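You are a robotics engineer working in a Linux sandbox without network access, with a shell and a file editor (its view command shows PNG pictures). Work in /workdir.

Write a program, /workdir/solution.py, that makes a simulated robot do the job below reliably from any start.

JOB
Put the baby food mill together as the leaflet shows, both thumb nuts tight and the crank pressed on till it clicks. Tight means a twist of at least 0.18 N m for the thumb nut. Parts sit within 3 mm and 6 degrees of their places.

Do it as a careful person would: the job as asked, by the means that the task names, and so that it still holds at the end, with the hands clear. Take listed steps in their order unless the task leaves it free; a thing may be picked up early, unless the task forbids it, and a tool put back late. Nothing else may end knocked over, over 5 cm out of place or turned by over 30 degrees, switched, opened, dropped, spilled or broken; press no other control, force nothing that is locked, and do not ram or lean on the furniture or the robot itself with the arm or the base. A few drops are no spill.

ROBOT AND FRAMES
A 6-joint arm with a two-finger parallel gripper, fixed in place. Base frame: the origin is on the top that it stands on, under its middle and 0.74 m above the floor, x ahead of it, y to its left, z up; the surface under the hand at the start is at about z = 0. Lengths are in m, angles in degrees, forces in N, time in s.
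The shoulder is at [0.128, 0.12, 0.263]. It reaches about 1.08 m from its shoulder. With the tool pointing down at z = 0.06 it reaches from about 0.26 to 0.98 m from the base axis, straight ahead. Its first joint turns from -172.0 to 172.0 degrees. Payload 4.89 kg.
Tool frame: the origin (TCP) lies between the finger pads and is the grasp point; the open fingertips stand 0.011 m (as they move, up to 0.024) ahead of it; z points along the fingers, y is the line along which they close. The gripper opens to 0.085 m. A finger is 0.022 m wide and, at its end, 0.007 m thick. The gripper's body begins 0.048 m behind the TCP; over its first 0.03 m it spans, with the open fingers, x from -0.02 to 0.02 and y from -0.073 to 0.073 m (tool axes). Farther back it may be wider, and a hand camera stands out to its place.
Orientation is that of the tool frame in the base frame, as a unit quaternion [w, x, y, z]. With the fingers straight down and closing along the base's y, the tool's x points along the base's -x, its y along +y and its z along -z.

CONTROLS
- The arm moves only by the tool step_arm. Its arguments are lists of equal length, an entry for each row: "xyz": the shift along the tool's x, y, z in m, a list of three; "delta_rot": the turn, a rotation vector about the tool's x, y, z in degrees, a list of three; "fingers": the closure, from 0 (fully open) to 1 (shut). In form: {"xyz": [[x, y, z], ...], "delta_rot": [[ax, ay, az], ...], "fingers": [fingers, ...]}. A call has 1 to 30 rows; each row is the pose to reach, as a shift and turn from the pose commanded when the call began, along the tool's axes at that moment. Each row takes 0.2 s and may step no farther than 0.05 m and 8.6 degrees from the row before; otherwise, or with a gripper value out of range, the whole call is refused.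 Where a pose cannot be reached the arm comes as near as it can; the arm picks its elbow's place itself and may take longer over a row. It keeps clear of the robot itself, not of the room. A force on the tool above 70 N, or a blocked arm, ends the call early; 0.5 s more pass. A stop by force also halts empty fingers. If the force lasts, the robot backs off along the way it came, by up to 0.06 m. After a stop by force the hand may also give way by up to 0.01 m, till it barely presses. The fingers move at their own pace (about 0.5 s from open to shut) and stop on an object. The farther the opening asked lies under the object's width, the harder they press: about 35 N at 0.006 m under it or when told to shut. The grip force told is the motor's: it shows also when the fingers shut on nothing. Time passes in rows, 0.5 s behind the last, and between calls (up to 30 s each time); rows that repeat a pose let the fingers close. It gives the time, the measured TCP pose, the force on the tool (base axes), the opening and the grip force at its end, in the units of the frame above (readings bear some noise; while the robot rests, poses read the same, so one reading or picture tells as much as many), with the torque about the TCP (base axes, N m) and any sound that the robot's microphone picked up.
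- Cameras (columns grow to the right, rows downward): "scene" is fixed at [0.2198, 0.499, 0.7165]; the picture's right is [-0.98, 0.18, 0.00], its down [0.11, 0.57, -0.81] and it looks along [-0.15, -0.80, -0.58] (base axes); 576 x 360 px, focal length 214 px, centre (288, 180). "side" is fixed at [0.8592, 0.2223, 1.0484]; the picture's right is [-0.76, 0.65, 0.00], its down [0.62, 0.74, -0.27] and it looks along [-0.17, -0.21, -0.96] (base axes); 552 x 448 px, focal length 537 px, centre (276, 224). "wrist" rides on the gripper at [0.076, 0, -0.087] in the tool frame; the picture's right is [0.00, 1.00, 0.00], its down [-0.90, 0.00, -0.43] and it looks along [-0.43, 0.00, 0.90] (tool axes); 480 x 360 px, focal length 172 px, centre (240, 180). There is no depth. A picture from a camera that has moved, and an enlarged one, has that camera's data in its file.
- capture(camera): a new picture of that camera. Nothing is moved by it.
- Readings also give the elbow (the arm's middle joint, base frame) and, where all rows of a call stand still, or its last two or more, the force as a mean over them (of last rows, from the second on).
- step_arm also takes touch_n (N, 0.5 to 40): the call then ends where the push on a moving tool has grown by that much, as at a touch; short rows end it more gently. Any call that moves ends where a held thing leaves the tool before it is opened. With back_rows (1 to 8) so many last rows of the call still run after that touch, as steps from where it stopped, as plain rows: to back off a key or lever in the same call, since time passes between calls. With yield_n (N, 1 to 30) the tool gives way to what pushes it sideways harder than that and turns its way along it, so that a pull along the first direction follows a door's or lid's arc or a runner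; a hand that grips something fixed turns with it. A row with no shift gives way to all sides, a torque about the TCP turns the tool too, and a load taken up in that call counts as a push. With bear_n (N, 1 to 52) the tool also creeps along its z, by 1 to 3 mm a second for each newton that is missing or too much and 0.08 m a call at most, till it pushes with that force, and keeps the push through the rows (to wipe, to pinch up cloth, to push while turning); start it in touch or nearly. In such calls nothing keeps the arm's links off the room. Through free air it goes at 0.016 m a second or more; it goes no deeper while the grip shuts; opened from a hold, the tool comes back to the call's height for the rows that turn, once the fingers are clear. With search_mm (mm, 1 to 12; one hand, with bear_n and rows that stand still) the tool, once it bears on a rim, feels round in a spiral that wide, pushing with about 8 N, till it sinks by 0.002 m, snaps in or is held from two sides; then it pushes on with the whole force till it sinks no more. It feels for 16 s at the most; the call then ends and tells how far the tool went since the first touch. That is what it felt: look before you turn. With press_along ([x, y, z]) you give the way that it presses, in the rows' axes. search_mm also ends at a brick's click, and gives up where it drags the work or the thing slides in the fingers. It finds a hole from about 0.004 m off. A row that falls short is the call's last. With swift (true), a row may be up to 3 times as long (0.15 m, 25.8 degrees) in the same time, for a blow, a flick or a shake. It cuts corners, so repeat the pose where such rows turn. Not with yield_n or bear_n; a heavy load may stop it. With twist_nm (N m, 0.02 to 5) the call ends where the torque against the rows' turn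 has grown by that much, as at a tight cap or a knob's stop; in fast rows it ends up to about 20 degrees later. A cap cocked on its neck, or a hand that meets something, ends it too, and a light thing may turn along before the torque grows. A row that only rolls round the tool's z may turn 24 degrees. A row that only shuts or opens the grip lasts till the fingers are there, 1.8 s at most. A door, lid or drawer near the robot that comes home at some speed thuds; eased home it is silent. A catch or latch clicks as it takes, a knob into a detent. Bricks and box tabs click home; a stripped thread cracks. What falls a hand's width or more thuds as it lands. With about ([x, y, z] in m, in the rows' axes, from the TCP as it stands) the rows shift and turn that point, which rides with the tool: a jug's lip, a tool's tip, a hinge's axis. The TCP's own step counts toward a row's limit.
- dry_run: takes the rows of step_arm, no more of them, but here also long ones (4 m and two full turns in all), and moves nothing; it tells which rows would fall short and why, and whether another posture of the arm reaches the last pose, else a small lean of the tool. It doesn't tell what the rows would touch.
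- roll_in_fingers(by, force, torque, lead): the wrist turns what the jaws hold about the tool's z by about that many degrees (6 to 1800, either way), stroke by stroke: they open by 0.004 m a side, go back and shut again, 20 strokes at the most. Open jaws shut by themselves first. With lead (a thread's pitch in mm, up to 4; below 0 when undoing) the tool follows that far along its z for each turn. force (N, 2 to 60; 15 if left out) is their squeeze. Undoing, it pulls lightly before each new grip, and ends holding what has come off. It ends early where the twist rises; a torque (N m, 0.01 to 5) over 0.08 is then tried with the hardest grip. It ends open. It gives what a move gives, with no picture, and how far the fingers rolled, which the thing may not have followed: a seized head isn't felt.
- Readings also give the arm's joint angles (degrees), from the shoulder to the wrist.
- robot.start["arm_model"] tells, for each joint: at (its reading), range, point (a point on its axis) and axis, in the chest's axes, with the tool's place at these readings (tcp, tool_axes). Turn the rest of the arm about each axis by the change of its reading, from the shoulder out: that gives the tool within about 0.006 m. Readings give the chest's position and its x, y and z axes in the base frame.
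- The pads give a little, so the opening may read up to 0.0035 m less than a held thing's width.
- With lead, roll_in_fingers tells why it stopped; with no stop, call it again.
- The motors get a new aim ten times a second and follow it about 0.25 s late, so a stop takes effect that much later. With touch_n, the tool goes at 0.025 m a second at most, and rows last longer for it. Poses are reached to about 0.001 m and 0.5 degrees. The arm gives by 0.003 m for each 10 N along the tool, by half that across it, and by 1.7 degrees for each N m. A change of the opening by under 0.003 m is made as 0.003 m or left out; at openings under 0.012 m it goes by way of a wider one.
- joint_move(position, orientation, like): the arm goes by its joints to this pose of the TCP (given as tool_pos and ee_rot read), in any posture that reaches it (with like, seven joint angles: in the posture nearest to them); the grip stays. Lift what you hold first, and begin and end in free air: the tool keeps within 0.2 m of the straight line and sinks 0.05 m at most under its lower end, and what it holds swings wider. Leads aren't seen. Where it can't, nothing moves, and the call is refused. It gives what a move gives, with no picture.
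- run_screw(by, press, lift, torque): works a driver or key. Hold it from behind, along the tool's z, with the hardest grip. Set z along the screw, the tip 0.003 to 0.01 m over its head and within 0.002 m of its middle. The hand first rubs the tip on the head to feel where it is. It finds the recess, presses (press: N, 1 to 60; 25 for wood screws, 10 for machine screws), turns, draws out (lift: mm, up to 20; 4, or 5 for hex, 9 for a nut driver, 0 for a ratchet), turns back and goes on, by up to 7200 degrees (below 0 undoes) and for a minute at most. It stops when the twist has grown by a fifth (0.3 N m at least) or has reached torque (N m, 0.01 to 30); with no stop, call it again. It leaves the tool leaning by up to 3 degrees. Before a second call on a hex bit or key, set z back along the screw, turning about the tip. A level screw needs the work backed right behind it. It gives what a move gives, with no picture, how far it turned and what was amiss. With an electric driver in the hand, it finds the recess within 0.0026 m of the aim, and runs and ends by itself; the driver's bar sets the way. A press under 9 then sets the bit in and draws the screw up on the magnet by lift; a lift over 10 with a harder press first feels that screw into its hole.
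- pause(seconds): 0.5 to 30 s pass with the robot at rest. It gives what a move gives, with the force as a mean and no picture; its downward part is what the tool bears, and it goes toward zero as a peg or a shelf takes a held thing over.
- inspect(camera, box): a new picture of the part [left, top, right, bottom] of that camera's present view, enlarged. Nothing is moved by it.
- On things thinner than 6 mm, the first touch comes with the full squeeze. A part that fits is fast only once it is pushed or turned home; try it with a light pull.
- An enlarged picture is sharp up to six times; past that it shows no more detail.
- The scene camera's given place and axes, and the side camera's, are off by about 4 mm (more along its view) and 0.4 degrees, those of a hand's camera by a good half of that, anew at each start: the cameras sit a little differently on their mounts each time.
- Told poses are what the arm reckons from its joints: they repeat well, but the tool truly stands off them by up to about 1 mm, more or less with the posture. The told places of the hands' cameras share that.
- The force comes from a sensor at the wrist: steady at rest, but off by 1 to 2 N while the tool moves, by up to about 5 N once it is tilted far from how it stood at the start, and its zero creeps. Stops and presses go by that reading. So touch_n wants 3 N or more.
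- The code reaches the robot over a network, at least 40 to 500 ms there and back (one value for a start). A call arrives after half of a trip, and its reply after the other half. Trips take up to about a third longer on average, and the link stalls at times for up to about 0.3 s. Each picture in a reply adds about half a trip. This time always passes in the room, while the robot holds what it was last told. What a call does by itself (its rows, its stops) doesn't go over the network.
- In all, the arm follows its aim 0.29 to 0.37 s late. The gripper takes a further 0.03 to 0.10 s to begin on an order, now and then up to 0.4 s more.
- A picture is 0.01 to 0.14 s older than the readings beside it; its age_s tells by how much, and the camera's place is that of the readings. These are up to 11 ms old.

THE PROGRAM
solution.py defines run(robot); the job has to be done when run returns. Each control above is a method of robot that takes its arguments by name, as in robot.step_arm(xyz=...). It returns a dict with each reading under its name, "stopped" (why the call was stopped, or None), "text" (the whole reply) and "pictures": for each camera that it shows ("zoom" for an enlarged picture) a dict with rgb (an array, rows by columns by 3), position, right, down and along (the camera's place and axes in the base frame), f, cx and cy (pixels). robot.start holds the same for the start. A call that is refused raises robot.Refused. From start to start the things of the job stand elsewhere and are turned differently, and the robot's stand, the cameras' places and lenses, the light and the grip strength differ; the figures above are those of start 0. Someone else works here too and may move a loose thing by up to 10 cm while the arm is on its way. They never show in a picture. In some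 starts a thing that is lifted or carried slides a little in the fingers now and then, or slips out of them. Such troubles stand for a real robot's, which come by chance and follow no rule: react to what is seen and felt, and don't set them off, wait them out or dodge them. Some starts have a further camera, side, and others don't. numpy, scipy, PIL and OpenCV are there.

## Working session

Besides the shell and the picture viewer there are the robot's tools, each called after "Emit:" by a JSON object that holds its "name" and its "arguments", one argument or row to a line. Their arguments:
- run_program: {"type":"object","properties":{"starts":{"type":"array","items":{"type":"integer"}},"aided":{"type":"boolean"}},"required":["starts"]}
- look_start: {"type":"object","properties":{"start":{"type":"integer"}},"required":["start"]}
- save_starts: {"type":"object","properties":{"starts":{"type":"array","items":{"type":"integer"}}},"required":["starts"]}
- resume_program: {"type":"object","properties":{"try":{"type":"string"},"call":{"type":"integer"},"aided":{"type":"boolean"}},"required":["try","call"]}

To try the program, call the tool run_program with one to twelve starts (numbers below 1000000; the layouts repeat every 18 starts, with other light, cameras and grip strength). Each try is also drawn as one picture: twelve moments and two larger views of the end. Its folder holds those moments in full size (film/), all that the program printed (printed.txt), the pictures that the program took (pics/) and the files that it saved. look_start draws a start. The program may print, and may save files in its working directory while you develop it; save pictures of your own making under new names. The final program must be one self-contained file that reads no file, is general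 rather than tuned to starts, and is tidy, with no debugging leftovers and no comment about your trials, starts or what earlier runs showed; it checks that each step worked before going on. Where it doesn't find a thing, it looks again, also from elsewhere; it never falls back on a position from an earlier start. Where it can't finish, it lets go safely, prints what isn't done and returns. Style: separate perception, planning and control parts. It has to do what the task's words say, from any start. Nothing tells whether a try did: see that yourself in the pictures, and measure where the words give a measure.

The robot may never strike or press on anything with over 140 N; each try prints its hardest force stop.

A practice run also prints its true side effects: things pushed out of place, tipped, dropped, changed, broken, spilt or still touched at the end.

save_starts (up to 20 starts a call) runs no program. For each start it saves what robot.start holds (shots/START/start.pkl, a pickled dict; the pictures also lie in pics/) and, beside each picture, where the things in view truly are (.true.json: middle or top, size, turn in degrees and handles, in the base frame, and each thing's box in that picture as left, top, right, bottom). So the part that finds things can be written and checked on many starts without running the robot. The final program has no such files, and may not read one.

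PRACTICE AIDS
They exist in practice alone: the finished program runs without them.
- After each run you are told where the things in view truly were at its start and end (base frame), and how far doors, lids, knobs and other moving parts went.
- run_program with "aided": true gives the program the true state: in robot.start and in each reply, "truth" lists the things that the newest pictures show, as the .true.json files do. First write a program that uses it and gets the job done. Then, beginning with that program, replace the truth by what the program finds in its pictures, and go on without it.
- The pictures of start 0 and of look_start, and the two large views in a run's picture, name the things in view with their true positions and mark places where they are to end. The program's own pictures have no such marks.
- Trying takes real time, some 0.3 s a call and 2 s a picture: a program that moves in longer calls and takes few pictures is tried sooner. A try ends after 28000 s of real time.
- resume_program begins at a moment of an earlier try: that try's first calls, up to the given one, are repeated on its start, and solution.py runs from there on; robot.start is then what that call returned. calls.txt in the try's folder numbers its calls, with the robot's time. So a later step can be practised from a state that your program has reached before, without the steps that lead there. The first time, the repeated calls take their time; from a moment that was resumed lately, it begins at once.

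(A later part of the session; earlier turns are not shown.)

```bash
cd /workdir/dev && cat t29.py t22.py rum.py g.py lib.py
```

```text
from rum import *
from rum import _p
J=[('030_start102','157'),('023_start7','214'),('024_start7','275'),('023_start11','121'),('025_start2','380'),('028_start14','302'),('024_start12','161'),('023_start10','390')]
for run,n in J[int(sys.argv[1])::2]:
    kind,views,things,centre,true=load(run,n); t0=time.time()
    p=pin_down(kind,views,things,shift(*centre-kind.middle)); msg=''
    if p is not None:
        msg='%s e%.1f'%(_p(p),min(norm(x[0]-apply(p,kind.middle)*1e3) for x in true) if true else -1)
        st=[s for s in STEPS if s.kind is kind][0]; S=pickle.load(open('/workdir/runs/%s/state_0.pkl'%run,'rb')); m=[t for t in things if t.kind.name in('mill','pot')]
        if m:
            mv=Planner(Linkage(S[1]),things,S[7],low_space()[:1]+5).transfer(Thing(kind,p),[m[0].pose@shift(*np.array(st.seat)*MM)@turn(Z,y) for y in st.yaws],st.clear)
            msg+=' NO WAY' if mv is None else ' tool t%.0f final %s'%(tilt_of(mv.start@mv.grasp.tool),mv.final)
    print(run,n,kind.name,[x[2] for x in true],'%.0fs'%(time.time()-t0),msg,flush=True)
from lib import *
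def calls(run):
    f=open(glob.glob('/workdir/runs/%s*'%run)[-1]+'/calls.pkl','rb'); out=[('start',{},pickle.load(f))]
    while True:
        try: out.append(pickle.load(f))
        except EOFError: return out
def wides(run,most=60):
    V=[]
    for n,k,r in calls(run)[:most]:
        if n=='capture':
            p=r['pictures']['wrist']; v=View(p,np.eye(4)); w=wood_chroma(v); v.colours=colour_shares(v,w if w is not None else np.array([.22,.35])); v.bgr=np.ascontiguousarray(p['rgb'][:,:,::-1]); v.hand=hand_mesh(.085); V.append(v)
    return V
if __name__=='__main__':
    rows=[]
    for run in sys.argv[1:]:
        V=wides(run)[:4]; 
        while len(V)<4: V.append(V[-1])
        rows.append(np.hstack([v.bgr for v in V])); rows.append(np.hstack([cv2.cvtColor(np.uint8(255*v.colours[:,:,3]),cv2.COLOR_GRAY2BGR) for v in V]))
    cv2.imwrite('a.png',cv2.resize(np.vstack(rows),None,fx=.8,fy=.8,interpolation=cv2.INTER_AREA))
from lib import *
KINDS=(LEAFLET, POT, HOPPER, DISC, PADDLE, SLEEVE, BAR, NUT, CRANK)
def _p(T): return '(%.0f %.0f %.0f y%.0f t%.0f)' % (*(T[:3, 3] * 1e3), heading(T[:3, 0]), tilt_of(T))
def mill(joined):
    mesh = POT.mesh
    for i, pose in joined: mesh = mesh.joined(STEPS[i].kind.mesh, pose)
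    return Kind('mill', mesh, 180) if joined else POT
def things_of(plain, joined): return [Thing(mill(joined) if n in ('mill', 'pot') else [k for k in KINDS if k.name == n][0], p) for n, p in plain]
def load(run,n):
    name,raws,plain,joined,centre,true=pickle.load(open(glob.glob(f'/workdir/runs/{run}*')[-1]+f'/rum_{n}.pkl','rb'))
    kind=[k for k in KINDS if k.name==name][0]; things=things_of(plain,joined); views=[]
    for pic,cor,wood,gap in raws:
        v=View(pic,cor); v.colours=colour_shares(v,wood); v.hand=hand_mesh(gap); v.bgr=np.ascontiguousarray(pic['rgb'][:,:,::-1])
        v.screens=[(v.hand,v.tool)]+[(t.kind.mesh,t.pose) for t in things]; views.append(v)
    return kind,views,things,centre,true
def draw(v,kind,poses,im=None):
    im=v.bgr.copy() if im is None else im
    for pose,c in zip(poses,((255,0,0),(0,0,255),(255,255,0))):
        for q in Outline(kind.mesh,inverse(v.pose)@pose,v,700,4).pixels: cv2.circle(im,tuple(np.round(q).astype(int)),1,c,-1)
    return im
if __name__=='__main__':
    kind,views,things,centre,true=load(sys.argv[1],sys.argv[2]); wide=len(sys.argv)>3
    t0=time.time(); R=Rummage(kind,views,things,centre); G=R.guesses(float(sys.argv[3]),3,apart=.05) if wide else R.guesses(kind.size/2+.03,10); print(kind.name,'true',true,'%.1fs'%(time.time()-t0))
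    res=[]
    for g in G:
        if wide: print(_p(g),np.round(apply(g,kind.middle)*1e3),'%.2f'%R.score(g)); res.append((R.score(g),g)); continue
        p,f=fit_resting(views,kind,g,.004,True); s=R.score(p); res.append((f.support+s/2,p))
        print(_p(g),'%.2f'%R.score(g),'->',_p(p),np.round(apply(p,kind.middle)*1e3),'sup %.2f n %d score %.2f low %.1f'%(f.support,f.points,s,apply(p,kind.cloud)[:,2].min()*1e3))
    res.sort(key=lambda t:-t[0]); cols=np.unique(R.colours)
    top=np.hstack([draw(v,kind,[r[1] for r in res[:1]]) for v in views[:3]])
    ev=np.hstack([cv2.cvtColor(np.uint8(np.clip(e.odds[1:-1,1:-1][:,:,cols].max(2)*128+127,0,255)),cv2.COLOR_GRAY2BGR) for e in R.evidence[:3]])
    cv2.imwrite('a.png',np.vstack([top,cv2.resize(ev,None,fx=1,fy=.5,interpolation=cv2.INTER_AREA)]))
import sys,cv2,glob,numpy as np
# g.py rundir scale n1 n2 ... -> dev/a.png (fit overlays, tiles 480x360, 3 or 4 per row)
run=glob.glob('/workdir/runs/'+sys.argv[1]+'*')[-1]; sc=float(sys.argv[2]); T=[]
for n in sys.argv[3:]:
    f=glob.glob(run+'/fits/%03d_*'%int(n))[0]; im=cv2.imread(f)
    for k in range(im.shape[1]//480):
        t=cv2.resize(im[:,k*480:k*480+480],None,fx=sc,fy=sc,interpolation=cv2.INTER_AREA if sc<1 else cv2.INTER_CUBIC); cv2.putText(t,f.split('/')[-1][:-4],(3,14),0,.5,(0,0,255),1); T.append(t)
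c=min(len(T),max(1,int(1700/(480*sc))))
while len(T)%c: T.append(np.zeros_like(T[0]))
cv2.imwrite('/workdir/dev/a.png',np.vstack([np.hstack(T[i:i+c]) for i in range(0,len(T),c)]))
import glob,pickle,sys,time,os
for _f in sorted(glob.glob('/workdir/dev/src/*.py')): exec(compile(open(_f).read(),_f,'exec'))
np.set_printoptions(suppress=True,linewidth=200,precision=4)
import os
```

```bash
cd /workdir/dev && sed -n '120,200p' footer.py; cat xd.py; ls ../runs/031_start239 ../runs/031_start239/film | head -60; sed -n 25,75p ../runs/031_start239/log.txt | cut -c1-200
```

```text
        if n == 'start' and _REPLAY: return _REPLAY[0][2]
        if n == 'start' and _STATE: return _START[0]
        if n in ('start', 'Refused'): return a
        def call(**k):
            _CALLS[0] += 1
            if _CALLS[0] < len(_REPLAY):
                assert _REPLAY[_CALLS[0]][0] == n, ('replay differs', _CALLS[0], n)
                r = _REPLAY[_CALLS[0]][2]
            elif n == 'step_arm' and _INJECT[0] is not None:
                m = max(1, int(_INJECT[0] * len(k['xyz']))); _INJECT[0] = None
                k = {q: (w + w[-1:] * 3)[:min(30, m + 3)] for q, w in k.items()}
                d = _G.normal(0, .003, 3) * [1, 1, 0]; k['xyz'] = k['xyz'][:m - 1] + [(np.array(k['xyz'][m - 1]) + d).tolist()] * (len(k['xyz']) - m + 1); k['delta_rot'] = k['delta_rot'][:m - 1] + [k['delta_rot'][m - 1]] * (len(k['xyz']) - m + 1)
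                k['fingers'] = k['fingers'][:m] + [max(0, 1 - (_JOB[0].handler.width + 0.02) / FULL_GAP)] * (len(k['xyz']) - m)
                r = dict(a(**k)); r['stopped'] = 'INJECTED: the held thing left the tool'; _log('INJECTED at', r['tool_pos'])
            else: r = a(**k)
            seen = {}
            for t in r.get('truth') or []: seen.setdefault(t['name'].split()[-1], []).append(t)
            _TRUTH.update(seen)
            pass; _T[0] = r.get('t', _T[0])
            _pk.dump((n, k, r), open('calls.pkl', 'ab'))
            extra = [l for l in r['text'].split('\n') if n not in ('capture', 'inspect') and l.split(':')[0] not in ('t', 'tool_pos', 'ee_rot', 'contact_force', 'mean force', 'moment', 'finger_gap', 'grip_force', 'joint angles', 'elbow', 'chest position', 'chest axes') and not l.startswith('joints allow') and not l.startswith('strokes') and 'changed by as much as was asked' not in l]
            if extra or n == 'roll_in_fingers' or 'bear_n' in k or 'twist_nm' in k: _log('  >>', n, {q: w for q, w in k.items() if q not in ('xyz', 'delta_rot', 'fingers')}, r['tool_pos'], 'gap', r['finger_gap'], 'F', r['contact_force'], 'M', r['moment'], ' / '.join(extra))
            return r
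        return call
_print = print
import sys as _sys
def print(*a):
    if _sys.exc_info()[0] and not issubclass(_sys.exc_info()[0], Mishap): _log('BUG', _tb.format_exc())
    _log('PRINT', *a); _print(*a) if not _REPLAY else 0
_run = run
def run(robot):
    _START[0] = _pk.load(open('/workdir/runs/%s/state_%d.pkl' % _STATE, 'rb'))[1] if _STATE else dict(robot.start)
    if 'random' in _DROPS:
        g = np.random.default_rng(int(abs(_START[0]['tool_pos'][0] * 1e4)) + _DROPS['seed'])
        _DROPS.update({i: [g.uniform(*_DROPS['random'])] for i in _DROPS['steps']})
    if _RESUME:
        f = open('/workdir/runs/%s/calls.pkl' % _RESUME[0], 'rb'); _REPLAY.append(('start', {}, _pk.load(f)))
        for i in range(_RESUME[1]): _REPLAY.append(_pk.load(f))
    _pk.dump(_REPLAY[0][2] if _REPLAY else robot.start, open('calls.pkl', 'wb'))
    try: _run(_Spy(robot))
    except Exception: _log(_tb.format_exc()); _print(_tb.format_exc()[-200:])
    _log('END')
_DROPS.update(random=(1.05,2.0),seed=0,steps=range(2,8)); ATTEMPTS=6
../runs/031_start239:
calls.pkl
calls.txt
film
film.png
fits
log.txt
pics
printed.txt
rum_117.pkl
rum_49.pkl
rum_522.pkl
rum_542.pkl
rum_56.pkl
rum_70.pkl
rum_94.pkl
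solution.py
state_0.pkl

../runs/031_start239/film:
00_0s.png
01_44s.png
02_92s.png
03_169s.png
04_272s.png
05_381s.png
06_588s.png
07_767s.png
08_946s.png
09_1166s.png
10_1363s.png
11_1644s.png
[18 14s]   fit#11 nut (945.8 -273.4 0.0 | yaw 1.1 tilt 0.0) d [1.46 -0.84 0.02 -0.00 -0.00 1.06] sup 0.93 n 90
[18 14s] identify thumb nut like 0.94 shown 1.00 ok (0.1s cpu)
[19 14s]   fit#12 nut (667.1 -185.3 0.0 | yaw 1.1 tilt 0.0) d [-1.24 -0.66 0.00 0.00 0.00 1.11] sup 0.70 n 126
[19 14s] identify thumb nut like 0.90 shown 1.00 ok (0.1s cpu)
[20 14s]   fit#13 nut (677.1 -177.0 14.3 | yaw -50.2 tilt 90.0) d [2.58 2.53 0.01 -0.00 0.00 -5.24] sup 0.32 n 68
[20 14s] identify thumb nut like 0.59 shown 1.00 REJECTED (0.1s cpu)
[21 14s]   fit#14 nut (663.7 -167.0 14.3 | yaw 15.9 tilt 90.0) d [-2.51 9.92 -0.01 -0.00 -0.00 0.86] sup 0.23 n 69
[21 14s] identify thumb nut like 0.30 shown 1.00 REJECTED (0.1s cpu)
[22 14s]   fit#15 nut (648.6 -189.8 14.3 | yaw 114.2 tilt 90.0) d [-8.51 -1.88 0.01 -0.00 0.00 9.21] sup 0.33 n 94
[22 14s] identify thumb nut like 0.28 shown 1.00 REJECTED (0.1s cpu)
[22 14s] path top 0.38 n 25 slack 0.040 (0.0s cpu)
[24 28s] path top 0.30 n 25 slack 0.040 (0.0s cpu)
[26 34s] path top 0.30 n 25 slack 0.040 (0.0s cpu)
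[29 39s] calibrate True [0.00 -0.42 -0.35 -0.01 0.09 -0.10] (0.1s cpu)
[29 39s] STEP 0 hopper on the studs
[29 39s] path top 0.48 n 25 slack 0.040 (0.0s cpu)
[31 44s] transfer hopper t0>t0 pick (910.4 -164.3 68.1 | yaw 120.9 tilt 160.0) roll 36 str 0.853 -> (652.0 -8.2 127.6 | yaw -169.6 tilt 160.0) roll -33 final True (0.5s cpu)
[31 44s] path top 0.48 n 25 slack 0.040 (0.0s cpu)
[33 48s]   fit#16 hopper (968.0 -128.9 -0.7 | yaw -44.0 tilt 0.0) d [0.69 1.29 0.08 -0.00 0.00 0.05] sup 0.91 n 299
[33 48s] identify hopper like 0.96 shown 0.91 ok (0.1s cpu)
[35 53s] feel left -0.4 F [-0.2 -0.5  0.3]  (0.0s cpu)
[36 53s]   fit#17 hopper (967.8 -129.0 -0.5 | yaw -44.0 tilt 0.0) d [-0.16 -0.08 0.20 -0.00 0.00 -0.01] sup 0.89 n 263
[36 53s] identify hopper like 0.75 shown 0.77 ok (0.1s cpu)
[37 55s] grip 2.7 -> 4.0 F [ 0.  -0.6  0.9] (0.0s cpu)
[38 57s] path top 0.25 n 29 slack 0.033 (0.2s cpu)
[39 60s]   >> step_arm {} [0.8379, -0.1089, 0.2532] gap 0.0 F [-0.5, -0.4, 0.0] M [0.07, -0.04, -0.02] heard: thud / stopped in row 9: the held thing left the tool; the commanded pose is now the measu
[39 60s] PRINT hopper on the studs: the part slipped out of the fingers
[39 60s] lose hopper (0.0s cpu)
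[39 60s] path top 0.31 n 29 slack 0.040 (0.0s cpu)
[42 66s]   fit#18 hopper (881.9 -146.2 0.1 | yaw 41.5 tilt 0.0) d [0.34 0.34 0.06 -0.00 0.00 -0.55] sup 0.11 n 342
[42 66s] identify hopper like 0.22 shown 0.83 REJECTED (0.1s cpu)
[42 66s] path top 0.31 n 25 slack 0.040 (0.0s cpu)
[45 71s]   fit#19 hopper (888.1 -128.6 -0.0 | yaw 112.0 tilt 0.0) d [-8.41 -3.69 -0.01 -0.00 -0.00 -1.99] sup 0.10 n 335
[45 71s] identify hopper like 0.21 shown 0.99 REJECTED (0.1s cpu)
[45 71s] path top 0.31 n 25 slack 0.040 (0.0s cpu)
[48 77s]   fit#20 bar (835.3 -179.4 -0.4 | yaw -47.6 tilt 0.0) d [-0.04 1.33 -0.01 -0.00 -0.00 0.05] sup 0.46 n 386
[48 77s] identify bridge bar like -0.09 shown 1.00 REJECTED (0.1s cpu)
[48 77s] lose bridge bar (0.0s cpu)
[49 77s]   fit#21 paddle (760.4 -261.8 -0.1 | yaw 55.2 tilt 0.0) d [0.02 1.18 -0.02 -0.00 -0.00 -0.01] sup 0.90 n 224
[49 77s] identify paddle like 0.78 shown 1.00 ok (0.1s cpu)
[49 77s] guesses hopper rum_49.pkl [ 897. -145.   54.] t75 1.15 (6.0s cpu)
[49 77s] path top 0.31 n 44 slack 0.040 (0.0s cpu)
[52 94s] path top 0.26 n 24 slack 0.040 (0.0s cpu)
[54 99s] path top 0.26 n 25 slack 0.040 (0.0s cpu)
[56 105s] guesses hopper rum_56.pkl [ 897. -147.   54.] t74 1.15 [ 896. -147.   56.] t80 1.05 [ 892. -152.   56.] t89 1.02 (6.4s cpu)
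[56 105s]   fit#22 hopper (926.2 -134.4 45.6 | yaw -60.5 tilt 74.1) d [0.21 -1.10 0.61 5.94 3.03 -1.65] sup 0.90 n 734
[56 105s]   fit#23 hopper (926.2 -134.4 45.6 | yaw -60.5 tilt 74.1) d [0.05 0.20 0.79 2.11 1.09 -1.61] sup 0.89 n 734
[56 105s]   fit#24 hopper (926.3 -134.5 45.6 | yaw -65.6 tilt 74.1) d [1.04 0.81 -1.25 -3.84 5.00 -3.83] sup 0.68 n 740
[56 105s]   fit#25 hopper (860.0 -147.1 52.4 | yaw 91.2 tilt 89.3) d [0.95 5.01 -3.45 -0.73 0.33 0.62] sup 0.11 n 697
[56 105s]   fit#26 hopper (858.0 -145.0 54.9 | yaw 89.6 tilt 89.7) d [-0.86 1.11 -2.10 -0.42 0.15 0.09] sup 0.10 n 712
[56 105s]   fit#27 hopper (861.1 -141.0 52.7 | yaw 75.3 tilt 85.3) d [-0.11 -2.58 0.24 -0.63 -0.53 0.35] sup 0.11 n 780
```

```bash
cd /workdir/dev && python rum.py 031_start239 57 | head -5
```

```text
Traceback (most recent call last):
  File "/workdir/dev/rum.py", line 22, in <module>
    kind,views,things,centre,true=load(sys.argv[1],sys.argv[2]); wide=len(sys.argv)>3
                                  ~~~~^^^^^^^^^^^^^^^^^^^^^^^^^
  File "/workdir/dev/rum.py", line 10, in load
    name,raws,plain,joined,centre,true=pickle.load(open(glob.glob(f'/workdir/runs/{run}*')[-1]+f'/rum_{n}.pkl','rb'))
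                                                   ~~~~^^^^^^^^^^^^^^^^^^^^^^^^^^^^^^^^^^^^^^^^^^^^^^^^^^^^^^^^^^^^^
FileNotFoundError: [Errno 2] No such file or directory: '/workdir/runs/031_start239/rum_57.pkl'
```

```bash
cd /workdir/dev && python g.py 031_start239 1 22
```

```text
(no output)
```

View /workdir/dev/a.png

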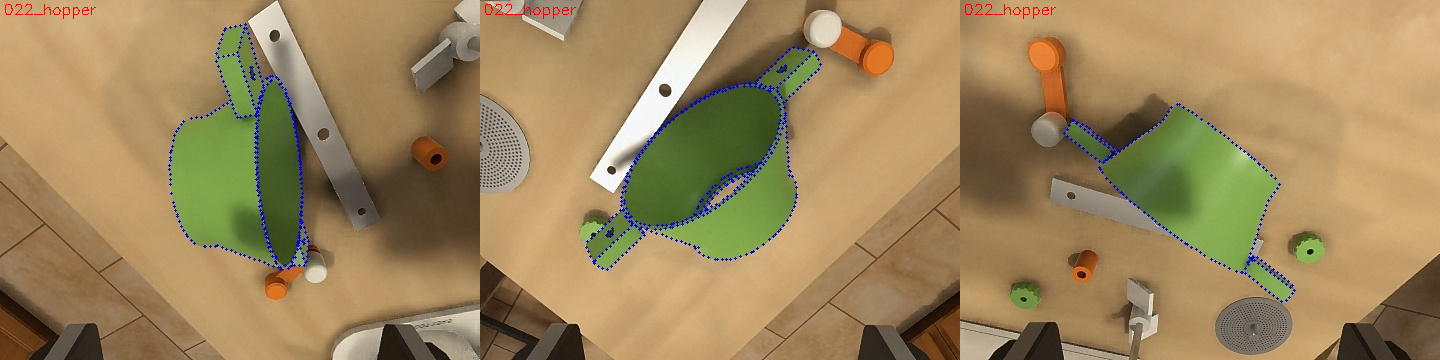

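```bash
cd /workdir/runs && for d in 027_* 029_* 030_* 031_*; do grep -A400 "PRINT.*slipped" $d/log.txt | awk -v d=$d '/PRINT.*slipped/{s=1;next} s==1&&/\] lose /{sub(/.*\] lose /,""); sub(/ \(.*/,""); p=$0; s=2; next} s==2&&/\] transfer /{ if (index($0,p)) {x=$0; sub(/.*\] transfer /,"",x); sub(/ pick.*/,"",x); sub(/ \(.*/,"",x); print d, x; s=0}}'; done | awk '{k=$0; sub(/^[^ ]* /,"",k); c[k]++; r[k]=r[k]" "$1} END{for(k in c) print c[k], k, r[k]}' | sed 's/_start/:/g' | sort -k2 | cut -c1-170
```

```text
4 bridge bar t0>t0  030:120 031:239 031:239 031:280
1 bridge bar t10>t0  031:261
4 crank t0>t0  027:36 030:110 031:239 031:239
2 crank t90>t0  027:40 029:48
1 crank t90>t90  029:48
1 hopper NO WAY  031:239
1 hopper t0>t0  027:43
1 paddle t103>t103  027:36
2 sieve disc t0>t0  027:43 029:60
1 sleeve t0>t0  027:36
1 sleeve t90>t0  031:234
2 thumb nut t0>t0  029:48 030:133
```

```bash
cd /workdir/runs && grep -n "STEP 0" -A75 031_start280/log.txt | sed 's/ (.*\..s cpu)//' | cut -c1-190 | grep -v "path top"
```

```text
37:[28 34s] STEP 0 hopper on the studs
39-[31 39s]   fit#15 nut (941.1 -334.7 0.0 | yaw 1.5 tilt 0.0) d [-0.04 0.24 0.01 -0.00 -0.00 1.80] sup 0.97 n 80
40-[31 39s] identify thumb nut like 0.94 shown 1.00 ok
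41-[31 39s] transfer hopper t0>t0 pick
43-[33 44s]   fit#16 hopper (985.9 -179.3 -0.7 | yaw -42.7 tilt 0.0) d [-0.11 0.58 -0.13 -0.00 0.00 -0.01] sup 0.86 n 287
44-[33 44s]   fit#17 hopper (986.0 -179.3 -0.7 | yaw -42.7 tilt 0.0) d [0.03 0.02 -0.04 -0.00 -0.00 -0.00] sup 0.86 n 287
45-[33 44s] identify hopper like 0.82 shown 0.90 ok
46-[35 49s] feel left -0.2 F [ 0.6 -0.9 -1.1] 
47-[36 49s]   fit#18 hopper (985.9 -179.2 -0.8 | yaw -42.6 tilt 0.0) d [-0.10 0.10 -0.06 -0.00 -0.00 0.03] sup 0.87 n 263
48-[36 49s]   fit#19 hopper (985.9 -179.1 -0.8 | yaw -42.7 tilt 0.0) d [0.00 0.00 -0.01 -0.00 -0.00 -0.01] sup 0.87 n 263
49-[36 49s] identify hopper like 0.76 shown 0.77 ok
50-[37 50s] grip 2.7 -> 4.9 F [ 1.1 -0.3  0. ]
52-[43 57s]   fit#20 hopper (693.4 22.2 155.2 | yaw -54.0 tilt 1.9) d [-0.26 0.30 3.46 -1.75 0.13 0.47] sup 0.69 n 791
53-[43 57s] fit_held True
54-[43 57s]   fit#21 pot (690.5 21.0 -0.1 | yaw -53.3 tilt 0.1) d [-0.83 0.06 0.04 0.07 0.04 0.09] sup 0.89 n 573
55-[48 61s]   fit#22 hopper (690.7 21.8 95.8 | yaw -53.4 tilt 0.4) d [-0.11 0.01 0.51 -0.06 0.03 0.01] sup 0.71 n 797
56-[48 61s] fit_held True
57-[48 61s]   fit#23 pot (690.4 21.4 -0.2 | yaw -53.3 tilt 0.1) d [-0.35 0.33 -0.10 -0.09 -0.02 -0.01] sup 0.87 n 679
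58-[56 72s] settle err [-0.    0.14 -0.24 -0.04]
59-[57 75s] feel left 3.3 F [0.7 1.5 3.8] 
60-[58 75s]   fit#24 hopper (690.0 21.0 87.7 | yaw -53.2 tilt 0.9) d [0.37 -0.58 -2.86 -0.14 -0.04 -0.03] sup 0.75 n 265
61-[58 75s] fit_held True
62-[58 75s] lower hopper False
63-[58 75s] PRINT the hopper caught on its way down
64-[63 77s]   fit#25 hopper (689.0 21.2 94.6 | yaw -53.7 tilt 0.4) d [0.39 0.23 2.19 0.02 -0.37 0.32] sup 0.67 n 804
65-[63 77s] fit_held True
66-[63 77s]   fit#26 pot (690.5 21.2 -0.1 | yaw -53.3 tilt 0.1) d [0.15 0.00 0.09 -0.08 -0.03 -0.00] sup 0.83 n 673
67-[69 86s] settle err [ 0.17 -0.35  0.03 -0.45]
68-[70 89s] feel left 2.1 F [-0.7 -0.7  2.1] 
69-[71 89s]   fit#27 hopper (689.7 21.8 85.5 | yaw -52.7 tilt 1.6) d [-0.43 -0.43 -2.50 0.22 0.78 -0.21] sup 0.77 n 262
70-[71 89s] fit_held True
71-[71 89s] lower hopper False
72-[71 89s] PRINT the hopper caught on its way down
73-[76 91s]   fit#28 hopper (690.4 21.0 95.0 | yaw -53.0 tilt 0.6) d [0.30 0.52 2.14 -0.01 -0.34 0.08] sup 0.66 n 748
74-[76 91s] fit_held True
75-[76 91s]   fit#29 pot (690.6 21.0 -0.0 | yaw -53.4 tilt 0.1) d [0.23 0.05 0.04 -0.08 -0.04 -0.04] sup 0.84 n 677
76-[82 100s] settle err [ 0.14  0.31 -0.08  0.15]
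77-[83 103s] feel left 4.0 F [1.7 0.7 7.2] 
78-[84 103s]   fit#30 hopper (691.2 21.9 88.5 | yaw -57.7 tilt 2.0) d [4.27 -0.65 -1.65 -0.90 -0.80 4.40] sup 0.85 n 267
79-[84 103s] fit_held True
80-[84 103s] lower hopper False
81-[84 103s] PRINT the hopper caught on its way down
82-[89 105s]   fit#31 hopper (689.1 19.8 94.9 | yaw -58.8 tilt 0.5) d [0.59 -0.15 1.23 1.14 -0.70 0.89] sup 0.71 n 759
83-[89 105s] fit_held True
84-[89 105s]   fit#32 pot (690.6 21.2 -0.2 | yaw -53.4 tilt 0.1) d [-0.25 0.22 -0.21 -0.05 -0.06 -0.03] sup 0.81 n 728
85-[99 119s] settle err [-0.07 -0.42  0.33 -0.12]
86-[100 122s] feel left 1.8 F [ 0.6 -0.8  1.7] 
87-[101 122s]   fit#33 hopper (688.5 23.4 84.4 | yaw -53.0 tilt 2.8) d [-0.19 0.14 -1.11 -0.26 2.45 0.29] sup 0.80 n 265
88-[101 122s] fit_held True
89-[101 122s] lower hopper False
90-[101 122s] PRINT the hopper caught on its way down
91-[106 124s]   fit#34 hopper (687.4 22.4 95.8 | yaw -54.2 tilt 1.5) d [2.58 -0.63 1.84 -0.20 -1.13 0.91] sup 0.65 n 780
92-[106 124s] fit_held True
93-[106 124s]   fit#35 pot (690.4 21.1 -0.2 | yaw -53.4 tilt 0.1) d [-0.07 -0.26 0.07 -0.05 -0.02 -0.01] sup 0.83 n 689
94-[112 133s] settle err [ 0.26  0.25 -0.23 -0.12]
95-[113 136s] feel left 4.0 F [-1.8 -0.5  6.9] 
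96-[114 136s]   fit#36 hopper (692.4 22.3 88.5 | yaw -51.2 tilt 1.4) d [-2.38 0.56 -1.84 -0.52 0.57 -1.64] sup 0.83 n 264
97-[114 136s] fit_held True
98-[114 136s] lower hopper False
99-[114 136s] PRINT the hopper caught on its way down
100-[119 138s]   fit#37 hopper (692.6 21.9 93.2 | yaw -51.8 tilt 0.2) d [-0.31 1.16 3.24 0.50 -0.37 0.29] sup 0.72 n 771
101-[119 138s] fit_held True
102-[119 138s]   fit#38 pot (690.4 21.2 -0.2 | yaw -53.4 tilt 0.1) d [-0.09 0.18 -0.08 -0.07 0.00 0.06] sup 0.84 n 685
103-[123 144s] settle err [ 0.16 -0.18 -0.11 -0.38]
104-[124 147s] feel left 3.3 F [-1.   0.7  6.6] 
105-[125 147s]   fit#39 hopper (691.4 19.7 88.0 | yaw -53.2 tilt 1.4) d [0.12 -0.74 -2.45 -0.61 0.21 0.03] sup 0.79 n 267
106-[125 147s] fit_held True
107-[125 147s] lower hopper False
108-[125 147s] PRINT the hopper caught on its way down
109-[130 149s]   fit#40 hopper (689.5 17.9 94.8 | yaw -53.9 tilt 0.6) d [0.81 -0.55 0.88 0.80 -0.64 0.59] sup 0.64 n 779
110-[130 149s] fit_held True
111-[130 149s]   fit#41 pot (690.4 21.1 -0.3 | yaw -53.4 tilt 0.1) d [0.04 0.03 -0.09 -0.08 -0.04 -0.03] sup 0.84 n 691
112-[132 153s] settle err [-0.02  0.29  0.04  0.34]
```

```bash
cd /workdir/dev && python g.py 031_start280 0.85 22 24 27 30 33; grep -n "" ../runs/031_start280/log.txt | sed -n 112,190p | sed 's/ (.*\..s cpu)//' | cut -c1-150 | grep -v "path top\|fit_held\|caught\|lower"
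```

```text
112:[132 153s] settle err [-0.02  0.29  0.04  0.34]
113:[133 156s] feel left 4.1 F [-1.9  0.   7.5] 
114:[134 156s]   fit#42 hopper (691.0 23.7 88.5 | yaw -52.6 tilt 1.7) d [-0.66 0.16 -1.82 -0.87 0.36 -0.75] sup 0.79 n 267
118:[139 158s]   fit#43 hopper (689.9 22.1 94.0 | yaw -53.5 tilt 0.5) d [0.48 -0.19 1.89 0.85 -0.78 0.73] sup 0.67 n 786
120:[139 158s]   fit#44 pot (690.3 21.2 -0.1 | yaw -53.4 tilt 0.1) d [-0.13 0.08 0.22 -0.08 -0.04 0.02] sup 0.83 n 687
121:[145 167s] settle err [-0.17  0.    0.29  0.34]
122:[146 170s] feel left 3.3 F [ 1.2 -0.6  5.4] 
123:[147 170s]   fit#45 hopper (689.8 22.1 88.1 | yaw -52.9 tilt 1.5) d [-0.41 0.15 -2.10 -0.45 0.25 -0.49] sup 0.82 n 259
127:[152 172s]   fit#46 hopper (688.2 20.4 95.2 | yaw -53.6 tilt 0.4) d [0.54 -0.08 1.67 0.64 -0.61 0.53] sup 0.66 n 775
129:[152 172s]   fit#47 pot (690.4 21.2 0.2 | yaw -53.4 tilt 0.1) d [0.00 0.12 0.30 -0.06 -0.03 0.02] sup 0.82 n 670
130:[162 186s] settle err [-0.29 -0.28  0.25  0.12]
131:[163 189s] feel left 3.8 F [-3.7 -1.   6.1] 
132:[164 189s]   fit#48 hopper (692.4 21.4 87.9 | yaw -52.9 tilt 1.1) d [-0.50 0.09 -1.67 -0.38 0.38 -0.52] sup 0.82 n 263
136:[165 191s] PRINT hopper on the studs: the hopper won't go down
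139:[169 199s]   fit#49 hopper (983.9 -181.0 31.9 | yaw -59.9 tilt 1.6) d [-0.02 -0.01 0.02 1.29 0.03 0.00] sup 0.83 n 260
141:[171 204s] feel left 2.2 F [ 0.  -0.1 -0.1] stopped in row 13: the force on the tool changed by as much 
142:[174 207s]   fit#50 hopper (985.9 -179.9 -0.5 | yaw -59.7 tilt 0.0) d [-0.12 -0.02 -0.48 -0.00 0.00 0.25] sup 0.87 n 287
143:[174 207s]   fit#51 hopper (986.0 -179.8 -0.7 | yaw -59.8 tilt 0.0) d [0.10 0.05 -0.19 -0.00 0.00 -0.03] sup 0.87 n 287
144:[174 207s] identify hopper like 0.91 shown 0.90 ok
146:[178 213s]   fit#52 sleeve (757.7 -266.1 0.0 | yaw 0.5 tilt 0.0) d [-0.16 0.38 0.00 -0.00 0.00 0.74] sup 0.98 n 57
147:[178 213s] identify sleeve like 0.93 shown 1.00 ok
148:[179 213s]   fit#53 nut (941.0 -334.7 0.0 | yaw 0.4 tilt 0.0) d [-0.08 -0.05 0.02 -0.00 -0.00 -1.11] sup 0.95 n 80
149:[179 213s] identify thumb nut like 0.94 shown 1.00 ok
150:[179 213s] transfer hopper t0>t0 pick
152:[181 218s]   fit#54 hopper (985.7 -179.5 -0.6 | yaw -59.8 tilt 0.0) d [-0.31 0.29 0.09 -0.00 -0.00 -0.05] sup 0.87 n 278
153:[181 218s]   fit#55 hopper (985.7 -179.6 -0.5 | yaw -59.8 tilt 0.0) d [-0.02 -0.02 0.04 -0.00 -0.00 0.01] sup 0.87 n 278
154:[181 218s] identify hopper like 0.84 shown 0.89 ok
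155:[183 223s] feel left -0.6 F [ 0.6 -0.6 -1. ] 
156:[184 223s]   fit#56 hopper (985.8 -179.6 -0.5 | yaw -59.9 tilt 0.0) d [0.09 -0.05 0.04 -0.00 -0.00 -0.05] sup 0.83 n 253
157:[184 223s]   fit#57 hopper (985.8 -179.6 -0.5 | yaw -59.9 tilt 0.0) d [-0.01 -0.01 0.01 -0.00 -0.00 0.00] sup 0.83 n 253
158:[184 223s] identify hopper like 0.64 shown 0.76 ok
159:[185 224s] grip 2.7 -> 3.8 F [ 0.1 -0.4 -1.2]
161:[191 231s]   fit#58 hopper (693.8 20.7 150.9 | yaw -51.2 tilt 2.6) d [-3.77 -0.71 5.55 -0.64 -1.51 -3.02] sup 0.71 n 740
163:[191 231s]   fit#59 pot (690.4 21.2 0.1 | yaw -53.1 tilt 0.1) d [0.10 -0.12 -0.07 0.10 0.08 0.21] sup 0.86 n 588
164:[196 235s]   fit#60 hopper (689.9 21.1 95.7 | yaw -52.7 tilt 0.5) d [-0.41 -0.10 0.01 -0.22 0.41 -0.34] sup 0.73 n 746
166:[196 235s]   fit#61 pot (690.6 21.3 -0.2 | yaw -53.3 tilt 0.1) d [0.14 0.26 -0.33 -0.04 0.08 -0.15] sup 0.82 n 722
167:[198 239s] settle err [-0.23 -0.04 -0.26 -0.06]
168:[199 242s] feel left -0.2 F [ 0.4 -0.3 -2.5] 
169:[200 242s]   fit#62 hopper (690.1 20.7 80.3 | yaw -53.1 tilt 0.2) d [-0.15 -0.30 -0.20 -0.11 0.14 -0.11] sup 0.78 n 247
171:[201 245s] feel left 1.9 F [-0.4  0.2  2.4] 
172:[202 245s]   fit#63 hopper (691.6 21.5 58.9 | yaw -53.1 tilt 1.3) d [-0.04 -0.07 0.07 -0.98 -0.06 -0.11] sup 0.84 n 251
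175:[206 250s]   fit#64 pot (690.3 21.3 0.2 | yaw -52.7 tilt 0.1) d [-0.14 -0.23 0.45 -0.02 0.08 0.62] sup 0.77 n 418
176:[206 250s]   fit#65 hopper (691.0 20.9 58.3 | yaw -53.1 tilt 0.1) d [0.69 0.29 -0.89 0.01 -0.19 -0.42] sup 0.85 n 545
177:[206 250s] inspect hopper
178:[206 250s] STEP 1 sieve disc in the hopper
180:[210 256s]   fit#66 sleeve (757.9 -266.0 0.0 | yaw -0.5 tilt 0.0) d [0.18 0.12 0.00 -0.00 0.00 -1.07] sup 0.96 n 57
181:[210 256s] identify sleeve like 0.93 shown 1.00 ok
182:[211 256s]   fit#67 nut (941.2 -334.5 0.1 | yaw -0.4 tilt 0.0) d [0.15 0.25 0.02 -0.00 -0.00 -0.82] sup 0.96 n 80
183:[211 256s] identify thumb nut like 0.93 shown 1.00 ok
184:[211 256s] transfer sieve disc t0>t0 pick
186:[213 262s]   fit#68 disc (865.4 -377.3 -0.8 | yaw 60.5 tilt 0.0) d [-0.86 1.04 -0.66 -0.00 0.00 0.24] sup 0.96 n 294
187:[213 262s] identify sieve disc like 0.99 shown 0.95 ok
188:[215 266s] feel left 0.1 F [ 1.  -1.8  0. ] 
189:[216 266s]   fit#69 disc (865.3 -376.9 -0.8 | yaw 60.5 tilt 0.0) d [-0.10 0.37 -0.00 -0.00 0.00 0.04] sup 0.91 n 329
190:[216 266s] identify sieve disc like 0.97 shown 0.74 ok
```

View /workdir/dev/a.png

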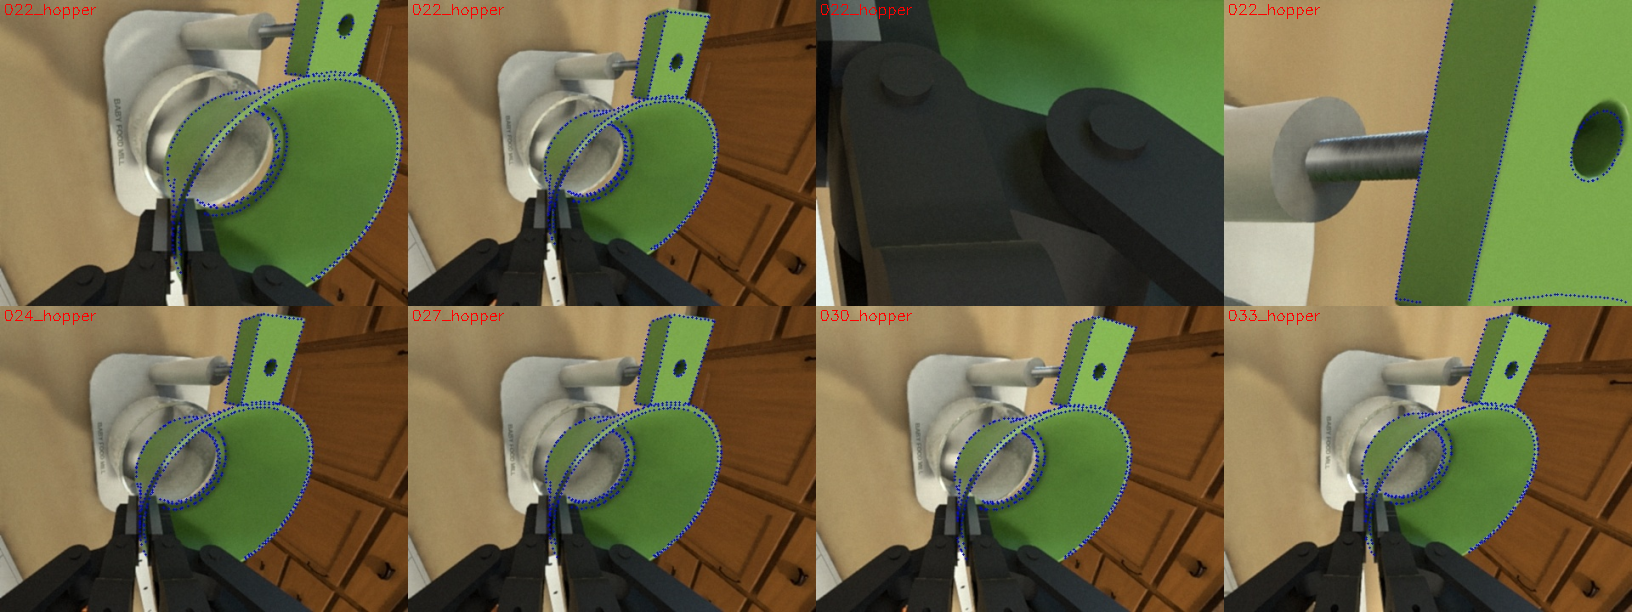

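```bash
cd /workdir/runs && grep "STEP 4" -A330 031_start368/log.txt | sed 's/ (.*\..s cpu)//' | cut -c1-150 | grep -v "path top\|fit_held\|caught\|lower\| pot \| mill \|identify\|nut (\|crank (" | awk 'NR<=28 || (NR>=46 && NR<=85)'
```

```text
[167 258s] STEP 4 bridge bar on the studs
[171 266s] transfer bridge bar t0>t0 pick
[173 270s]   fit#72 bar (824.8 -244.0 0.4 | yaw -47.3 tilt 0.0) d [1.35 1.79 0.17 -0.00 -0.00 0.07] sup 0.98 n 210
[175 275s] feel left -0.8 F [-0.2 -0.6 -0.1] 
[176 275s]   fit#73 bar (824.8 -244.0 0.2 | yaw -47.3 tilt 0.0) d [0.04 -0.00 -0.17 -0.00 -0.00 -0.00] sup 0.96 n 218
[177 277s] grip 24.0 -> 24.0 F [ 0.3 -0.3  0. ]
[183 284s]   fit#74 bar (629.1 -20.7 173.2 | yaw 23.2 tilt 0.6) d [0.27 -0.08 0.98 -0.24 -0.04 -0.03] sup 0.89 n 609
[188 288s]   fit#76 bar (629.2 -20.1 158.5 | yaw 22.7 tilt 0.3) d [0.08 0.03 -0.22 -0.07 -0.17 0.01] sup 0.87 n 609
[194 299s] settle err [0.14 0.13 0.18 0.02]
[195 302s] feel left 0.0 F [-0.3 -0.1 -1.1] 
[196 302s]   fit#78 bar (629.7 -20.2 143.3 | yaw 22.7 tilt 0.3) d [-0.32 0.08 -0.15 -0.07 -0.13 0.01] sup 0.92 n 209
[197 305s] feel left 8.3 F [-0.8 -0.1  0.6] stopped in row 8: the force on the tool changed by as much a
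[198 305s]   fit#79 bar (629.6 -20.1 141.8 | yaw 22.7 tilt 0.3) d [0.01 -0.02 -0.30 -0.06 -0.07 -0.00] sup 0.95 n 209
[203 308s]   fit#80 bar (629.0 -21.1 159.5 | yaw 22.6 tilt 0.1) d [0.30 -0.12 0.46 0.02 0.12 0.06] sup 0.88 n 611
[209 318s] settle err [-0.02  0.15  0.21 -0.37]
[210 321s] feel left -0.3 F [-0.2 -0.3 -0.7] 
[211 321s]   fit#82 bar (629.9 -20.0 143.3 | yaw 23.2 tilt 0.1) d [-0.29 0.12 -0.29 -0.10 -0.30 -0.03] sup 0.94 n 209
[212 324s] feel left 8.5 F [ 0.  -0.4  0.6] stopped in row 8: the force on the tool changed by as much a
[213 324s]   fit#83 bar (629.7 -20.1 142.0 | yaw 23.2 tilt 0.2) d [0.09 0.02 -0.20 -0.09 -0.07 -0.01] sup 0.93 n 209
[218 327s]   fit#84 bar (629.0 -19.8 158.5 | yaw 23.1 tilt 0.2) d [0.21 -0.09 0.47 0.07 0.14 0.03] sup 0.88 n 609
[230 346s] settle err [ 0.51 -0.6   0.27 -0.03]
[231 349s] feel left -0.1 F [ 0.6 -0.1 -0.6] 
[232 349s]   fit#86 bar (628.3 -20.7 143.2 | yaw 22.6 tilt 0.3) d [-0.35 0.04 -0.48 -0.18 -0.06 0.00] sup 0.94 n 209
[233 352s] feel left 2.1 F [-1.4 -0.2  5.1] 
[234 352s]   fit#87 bar (628.8 -20.6 136.3 | yaw 22.6 tilt 6.4) d [0.72 -0.02 -1.34 -0.01 -6.14 0.15] sup 0.88 n 195
[239 355s]   fit#88 bar (628.1 -20.8 156.5 | yaw 23.1 tilt 4.6) d [0.06 -0.06 1.69 -0.42 1.30 -0.15] sup 0.90 n 585
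[243 363s] settle err [-0.26  0.18 -0.05 -0.31]
[244 366s] feel left -0.6 F [ 0.  -0.1 -0.8] 
[292 426s]   fit#101 bar (630.6 -21.2 158.6 | yaw 23.5 tilt 0.4) d [-0.47 -0.10 1.01 -0.22 1.19 -0.05] sup 0.88 n 587
[302 442s] settle err [0.41 0.09 0.37 0.22]
[303 445s] feel left 0.2 F [ 0.2  0.5 -0.8] 
[304 445s]   fit#103 bar (627.1 -20.4 143.8 | yaw 23.3 tilt 0.1) d [0.40 0.09 -0.51 -0.00 -0.82 0.01] sup 0.94 n 193
[305 449s] feel left 0.5 F [ 2.4  2.  -1. ] 
[306 449s]   fit#104 bar (627.3 -20.0 134.5 | yaw 23.4 tilt 0.3) d [-0.16 0.01 -0.65 0.06 -0.16 0.01] sup 0.94 n 192
[307 452s] feel left 3.6 F [0.2 3.3 8.1] 
[308 452s]   fit#105 bar (627.4 -19.9 125.2 | yaw 23.4 tilt 1.3) d [0.27 0.04 -0.55 0.07 -0.72 0.02] sup 0.91 n 191
[313 455s]   fit#106 bar (626.6 -20.4 156.9 | yaw 23.3 tilt 0.4) d [-0.17 -0.10 1.57 0.00 1.28 -0.01] sup 0.88 n 588
[319 466s] settle err [-0.3  -0.06 -0.14 -0.43]
[320 469s] feel left 0.1 F [ 0.5  0.3 -0.8] 
[321 469s]   fit#108 bar (628.0 -22.2 143.7 | yaw 23.5 tilt 0.3) d [0.11 0.08 -0.45 0.06 -0.69 -0.01] sup 0.92 n 191
[322 472s] feel left 8.3 F [0.  0.1 0.4] stopped in row 8: the force on the tool changed by as much a
[323 472s]   fit#109 bar (628.5 -22.1 142.1 | yaw 23.5 tilt 1.0) d [0.08 -0.03 -0.10 -0.06 -0.35 0.01] sup 0.92 n 191
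[328 475s]   fit#110 bar (628.1 -22.3 159.5 | yaw 23.5 tilt 0.5) d [-0.14 -0.05 0.65 0.25 0.99 0.04] sup 0.88 n 590
[336 488s] settle err [ 0.16 -0.48 -0.18  0.31]
[337 491s] feel left -0.0 F [ 0.4 -0.1 -0.8] 
[338 491s]   fit#112 bar (629.3 -19.0 143.5 | yaw 23.3 tilt 0.1) d [0.08 0.06 -0.46 -0.13 -0.66 -0.02] sup 0.92 n 193
[339 494s] feel left 8.3 F [-0.3 -0.2  0. ] stopped in row 7: the force on the tool changed by as much a
[340 494s]   fit#113 bar (629.0 -18.8 141.7 | yaw 23.4 tilt 0.8) d [0.04 0.01 -0.30 0.07 -0.53 0.05] sup 0.93 n 191
[341 497s] PRINT bridge bar on the studs: the bridge bar won't go down
[345 505s]   fit#114 bar (767.6 -319.4 42.5 | yaw -42.8 tilt 5.2) d [-0.11 -0.09 0.10 0.04 0.30 0.06] sup 0.96 n 190
[347 511s] feel left 0.8 F [0.4 0.4 2.1] 
[350 514s]   fit#115 bar (770.8 -323.4 8.0 | yaw -42.7 tilt 4.6) d [3.70 -3.06 -0.09 -0.02 -0.03 0.29] sup 0.72 n 204
[354 521s] transfer bridge bar t5>t0 pick
[356 526s]   fit#117 bar (769.6 -322.6 7.9 | yaw -42.7 tilt 4.4) d [-1.30 0.76 -0.06 -0.14 -0.14 0.08] sup 0.70 n 211
[358 531s] feel left -0.7 F [ 0.2 -0.1  0.1] 
[359 531s]   fit#118 bar (770.3 -323.6 7.7 | yaw -42.4 tilt 4.4) d [0.71 -1.01 -0.19 -0.01 0.01 0.23] sup 0.61 n 217
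[360 533s] grip 24.0 -> 0.0 F [0.7 0.  0. ]
[361 534s] PRINT bridge bar on the studs: the fingers missed the bridge bar
[365 540s] transfer bridge bar t4>t0 pick
[367 545s]   fit#120 bar (770.1 -321.9 7.6 | yaw -41.9 tilt 4.2) d [-0.20 1.74 -0.08 -0.12 -0.13 0.51] sup 0.69 n 211
[369 550s] feel left 0.3 F [ 0.4 -0.1  0.3] 
[370 550s]   fit#121 bar (770.6 -323.1 7.4 | yaw -41.7 tilt 4.1) d [0.50 -1.20 -0.26 -0.06 -0.04 0.21] sup 0.62 n 217
[371 552s] grip 24.0 -> 0.0 F [0.6 0.  0. ]
[372 553s] PRINT bridge bar on the studs: the fingers missed the bridge bar
[376 560s] transfer bridge bar t4>t0 pick
[378 564s]   fit#123 bar (770.0 -322.0 7.4 | yaw -41.9 tilt 4.0) d [-0.62 1.12 0.02 -0.13 -0.14 -0.23] sup 0.69 n 211
[380 570s] feel left -0.5 F [ 0.4 -0.1 -0.1] 
[381 570s]   fit#124 bar (770.7 -322.8 7.2 | yaw -41.7 tilt 4.0) d [0.71 -0.83 -0.22 0.02 0.05 0.23] sup 0.65 n 217
```

```bash
cd /workdir/runs && grep "STEP 4" -A520 031_start368/log.txt | sed 's/ (.*\..s cpu)//' | cut -c1-150 | grep " mill \|lower\|inspect\|PRINT.*: \|grip" | head -64; cd ../dev; python g.py 031_start368 0.85 76 77 105
```

```text
[177 277s] grip 24.0 -> 24.0 F [ 0.3 -0.3  0. ]
[183 284s]   fit#75 mill (628.5 -20.6 -0.9 | yaw 22.7 tilt 0.2) d [0.35 0.50 0.04 -0.04 0.19 -0.69] sup 0.76 n 184
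[188 288s]   fit#77 mill (628.5 -20.6 -0.9 | yaw 22.8 tilt 0.2) d [0.43 0.07 -0.02 -0.03 0.21 0.06] sup 0.78 n 201
[198 305s] lower bridge bar False
[203 308s]   fit#81 mill (628.2 -20.7 -0.9 | yaw 23.0 tilt 0.2) d [0.17 0.07 0.02 -0.02 0.21 0.23] sup 0.79 n 203
[213 324s] lower bridge bar False
[218 327s]   fit#85 mill (628.4 -20.7 -1.2 | yaw 22.9 tilt 0.2) d [0.59 -0.01 -0.34 -0.03 0.21 -0.16] sup 0.78 n 206
[234 352s] lower bridge bar False
[239 355s]   fit#89 mill (628.2 -20.8 -1.0 | yaw 22.8 tilt 0.3) d [0.51 -0.02 0.24 -0.04 0.31 -0.01] sup 0.77 n 212
[247 369s] lower bridge bar False
[252 372s]   fit#93 mill (628.3 -20.9 -1.1 | yaw 23.2 tilt 0.3) d [0.57 0.07 -0.07 -0.04 0.26 0.37] sup 0.74 n 196
[268 398s] lower bridge bar False
[273 401s]   fit#98 mill (628.1 -21.0 -1.1 | yaw 23.5 tilt 0.3) d [0.40 -0.04 0.01 0.01 0.28 0.26] sup 0.74 n 188
[287 423s] lower bridge bar False
[292 426s]   fit#102 mill (628.0 -21.1 -1.0 | yaw 23.4 tilt 0.4) d [0.73 -0.03 0.06 -0.03 0.38 -0.06] sup 0.75 n 191
[308 452s] lower bridge bar False
[313 455s]   fit#107 mill (628.0 -21.0 -0.7 | yaw 23.5 tilt 0.3) d [0.68 0.15 0.27 -0.02 0.32 0.05] sup 0.75 n 208
[323 472s] lower bridge bar False
[328 475s]   fit#111 mill (628.0 -20.9 -1.1 | yaw 23.6 tilt 0.3) d [0.71 0.16 -0.40 -0.02 0.29 0.18] sup 0.73 n 202
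[340 494s] lower bridge bar False
[341 497s] PRINT bridge bar on the studs: the bridge bar won't go down
[360 533s] grip 24.0 -> 0.0 F [0.7 0.  0. ]
[361 534s] PRINT bridge bar on the studs: the fingers missed the bridge bar
[371 552s] grip 24.0 -> 0.0 F [0.6 0.  0. ]
[372 553s] PRINT bridge bar on the studs: the fingers missed the bridge bar
[382 571s] grip 24.0 -> 0.0 F [ 0.2  0.  -0.4]
[383 573s] PRINT bridge bar on the studs: the fingers missed the bridge bar
[393 590s] grip 24.0 -> 0.0 F [ 0.5  0.1 -0.1]
[394 592s] PRINT bridge bar on the studs: the fingers missed the bridge bar
[404 610s] grip 24.0 -> 0.0 F [0.4 0.  0.1]
[405 611s] PRINT bridge bar on the studs: the fingers missed the bridge bar
[414 629s] grip 24.0 -> 0.0 F [-0.2  0.7  2.7]
[415 630s] PRINT bridge bar on the studs: the fingers missed the bridge bar
[425 648s] grip 24.0 -> 0.0 F [-0.7  0.6  4.2]
[426 650s] PRINT bridge bar on the studs: the fingers missed the bridge bar
[437 669s] grip 24.0 -> 0.0 F [-0.4  0.7  3.1]
[438 670s] PRINT bridge bar on the studs: the fingers missed the bridge bar
[448 688s] grip 24.0 -> 0.0 F [ 0.2 -0.3  0.7]
[449 690s] PRINT bridge bar on the studs: the fingers missed the bridge bar
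[460 708s] grip 24.0 -> 24.0 F [ 0.6 -0.4  1.4]
[466 715s]   fit#148 mill (627.6 -20.8 -0.5 | yaw 23.8 tilt 0.3) d [0.29 0.07 0.58 0.06 0.31 0.15] sup 0.77 n 200
[471 719s]   fit#150 mill (627.6 -20.6 -0.5 | yaw 23.7 tilt 0.3) d [0.74 0.10 0.05 0.05 0.27 -0.08] sup 0.75 n 206
[489 748s] lower bridge bar True
[493 752s]   fit#154 mill (628.7 -20.4 -1.1 | yaw 24.1 tilt 0.0) d [1.17 -0.24 -0.66 0.00 0.04 0.36] sup 0.78 n 246
[493 752s] inspect bridge bar
[501 770s] grip 28.0 -> 28.0 F [0.6 0.  0.2]
[505 775s]   fit#159 mill (628.7 -20.0 -0.4 | yaw 23.7 tilt 0.1) d [0.04 -0.04 0.80 -0.07 -0.05 -0.37] sup 0.82 n 246
[508 778s]   fit#161 mill (628.6 -20.1 -0.4 | yaw 23.6 tilt 0.1) d [-0.26 -0.03 0.05 -0.05 -0.04 -0.08] sup 0.84 n 173
[518 794s] lower thumb nut False
[521 796s]   fit#164 mill (628.6 -20.5 -0.4 | yaw 23.5 tilt 0.1) d [-0.24 -0.37 0.09 -0.05 -0.02 -0.09] sup 0.90 n 167
[531 812s] lower thumb nut True
[535 817s]   fit#166 mill (628.2 -20.8 -1.2 | yaw 23.4 tilt 0.0) d [-0.54 -0.34 -0.75 -0.02 -0.02 -0.17] sup 0.85 n 233
[535 817s] inspect thumb nut
[538 821s]   fit#168 mill (628.4 -21.1 -1.0 | yaw 23.4 tilt 0.1) d [0.14 -0.09 0.17 -0.05 0.02 0.07] sup 0.80 n 220
[538 821s] inspect thumb nut
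[552 1000s]   fit#170 mill (628.5 -20.7 -1.2 | yaw 23.6 tilt 0.1) d [0.22 0.69 -0.15 -0.06 -0.03 0.17] sup 0.78 n 277
[552 1000s] inspect thumb nut
[561 1018s] grip 28.0 -> 28.0 F [0.2 0.  0.1]
[565 1025s]   fit#176 mill (628.9 -20.0 -0.5 | yaw 23.7 tilt 0.1) d [0.62 -0.09 0.72 0.15 0.02 0.12] sup 0.79 n 204
[568 1029s]   fit#178 mill (628.5 -20.0 -0.5 | yaw 23.6 tilt 0.1) d [-0.33 0.18 0.01 0.10 0.03 -0.14] sup 0.79 n 206
[576 1041s] lower thumb nut False
[579 1044s]   fit#181 mill (628.7 -20.2 -0.6 | yaw 23.6 tilt 0.1) d [0.29 -0.47 -0.11 0.06 0.04 0.04] sup 0.77 n 222
[583 1051s] lower thumb nut True
[587 1056s]   fit#183 mill (628.1 -20.3 -0.4 | yaw 23.5 tilt 0.1) d [-0.54 0.08 0.29 0.09 0.05 -0.10] sup 0.75 n 283
```

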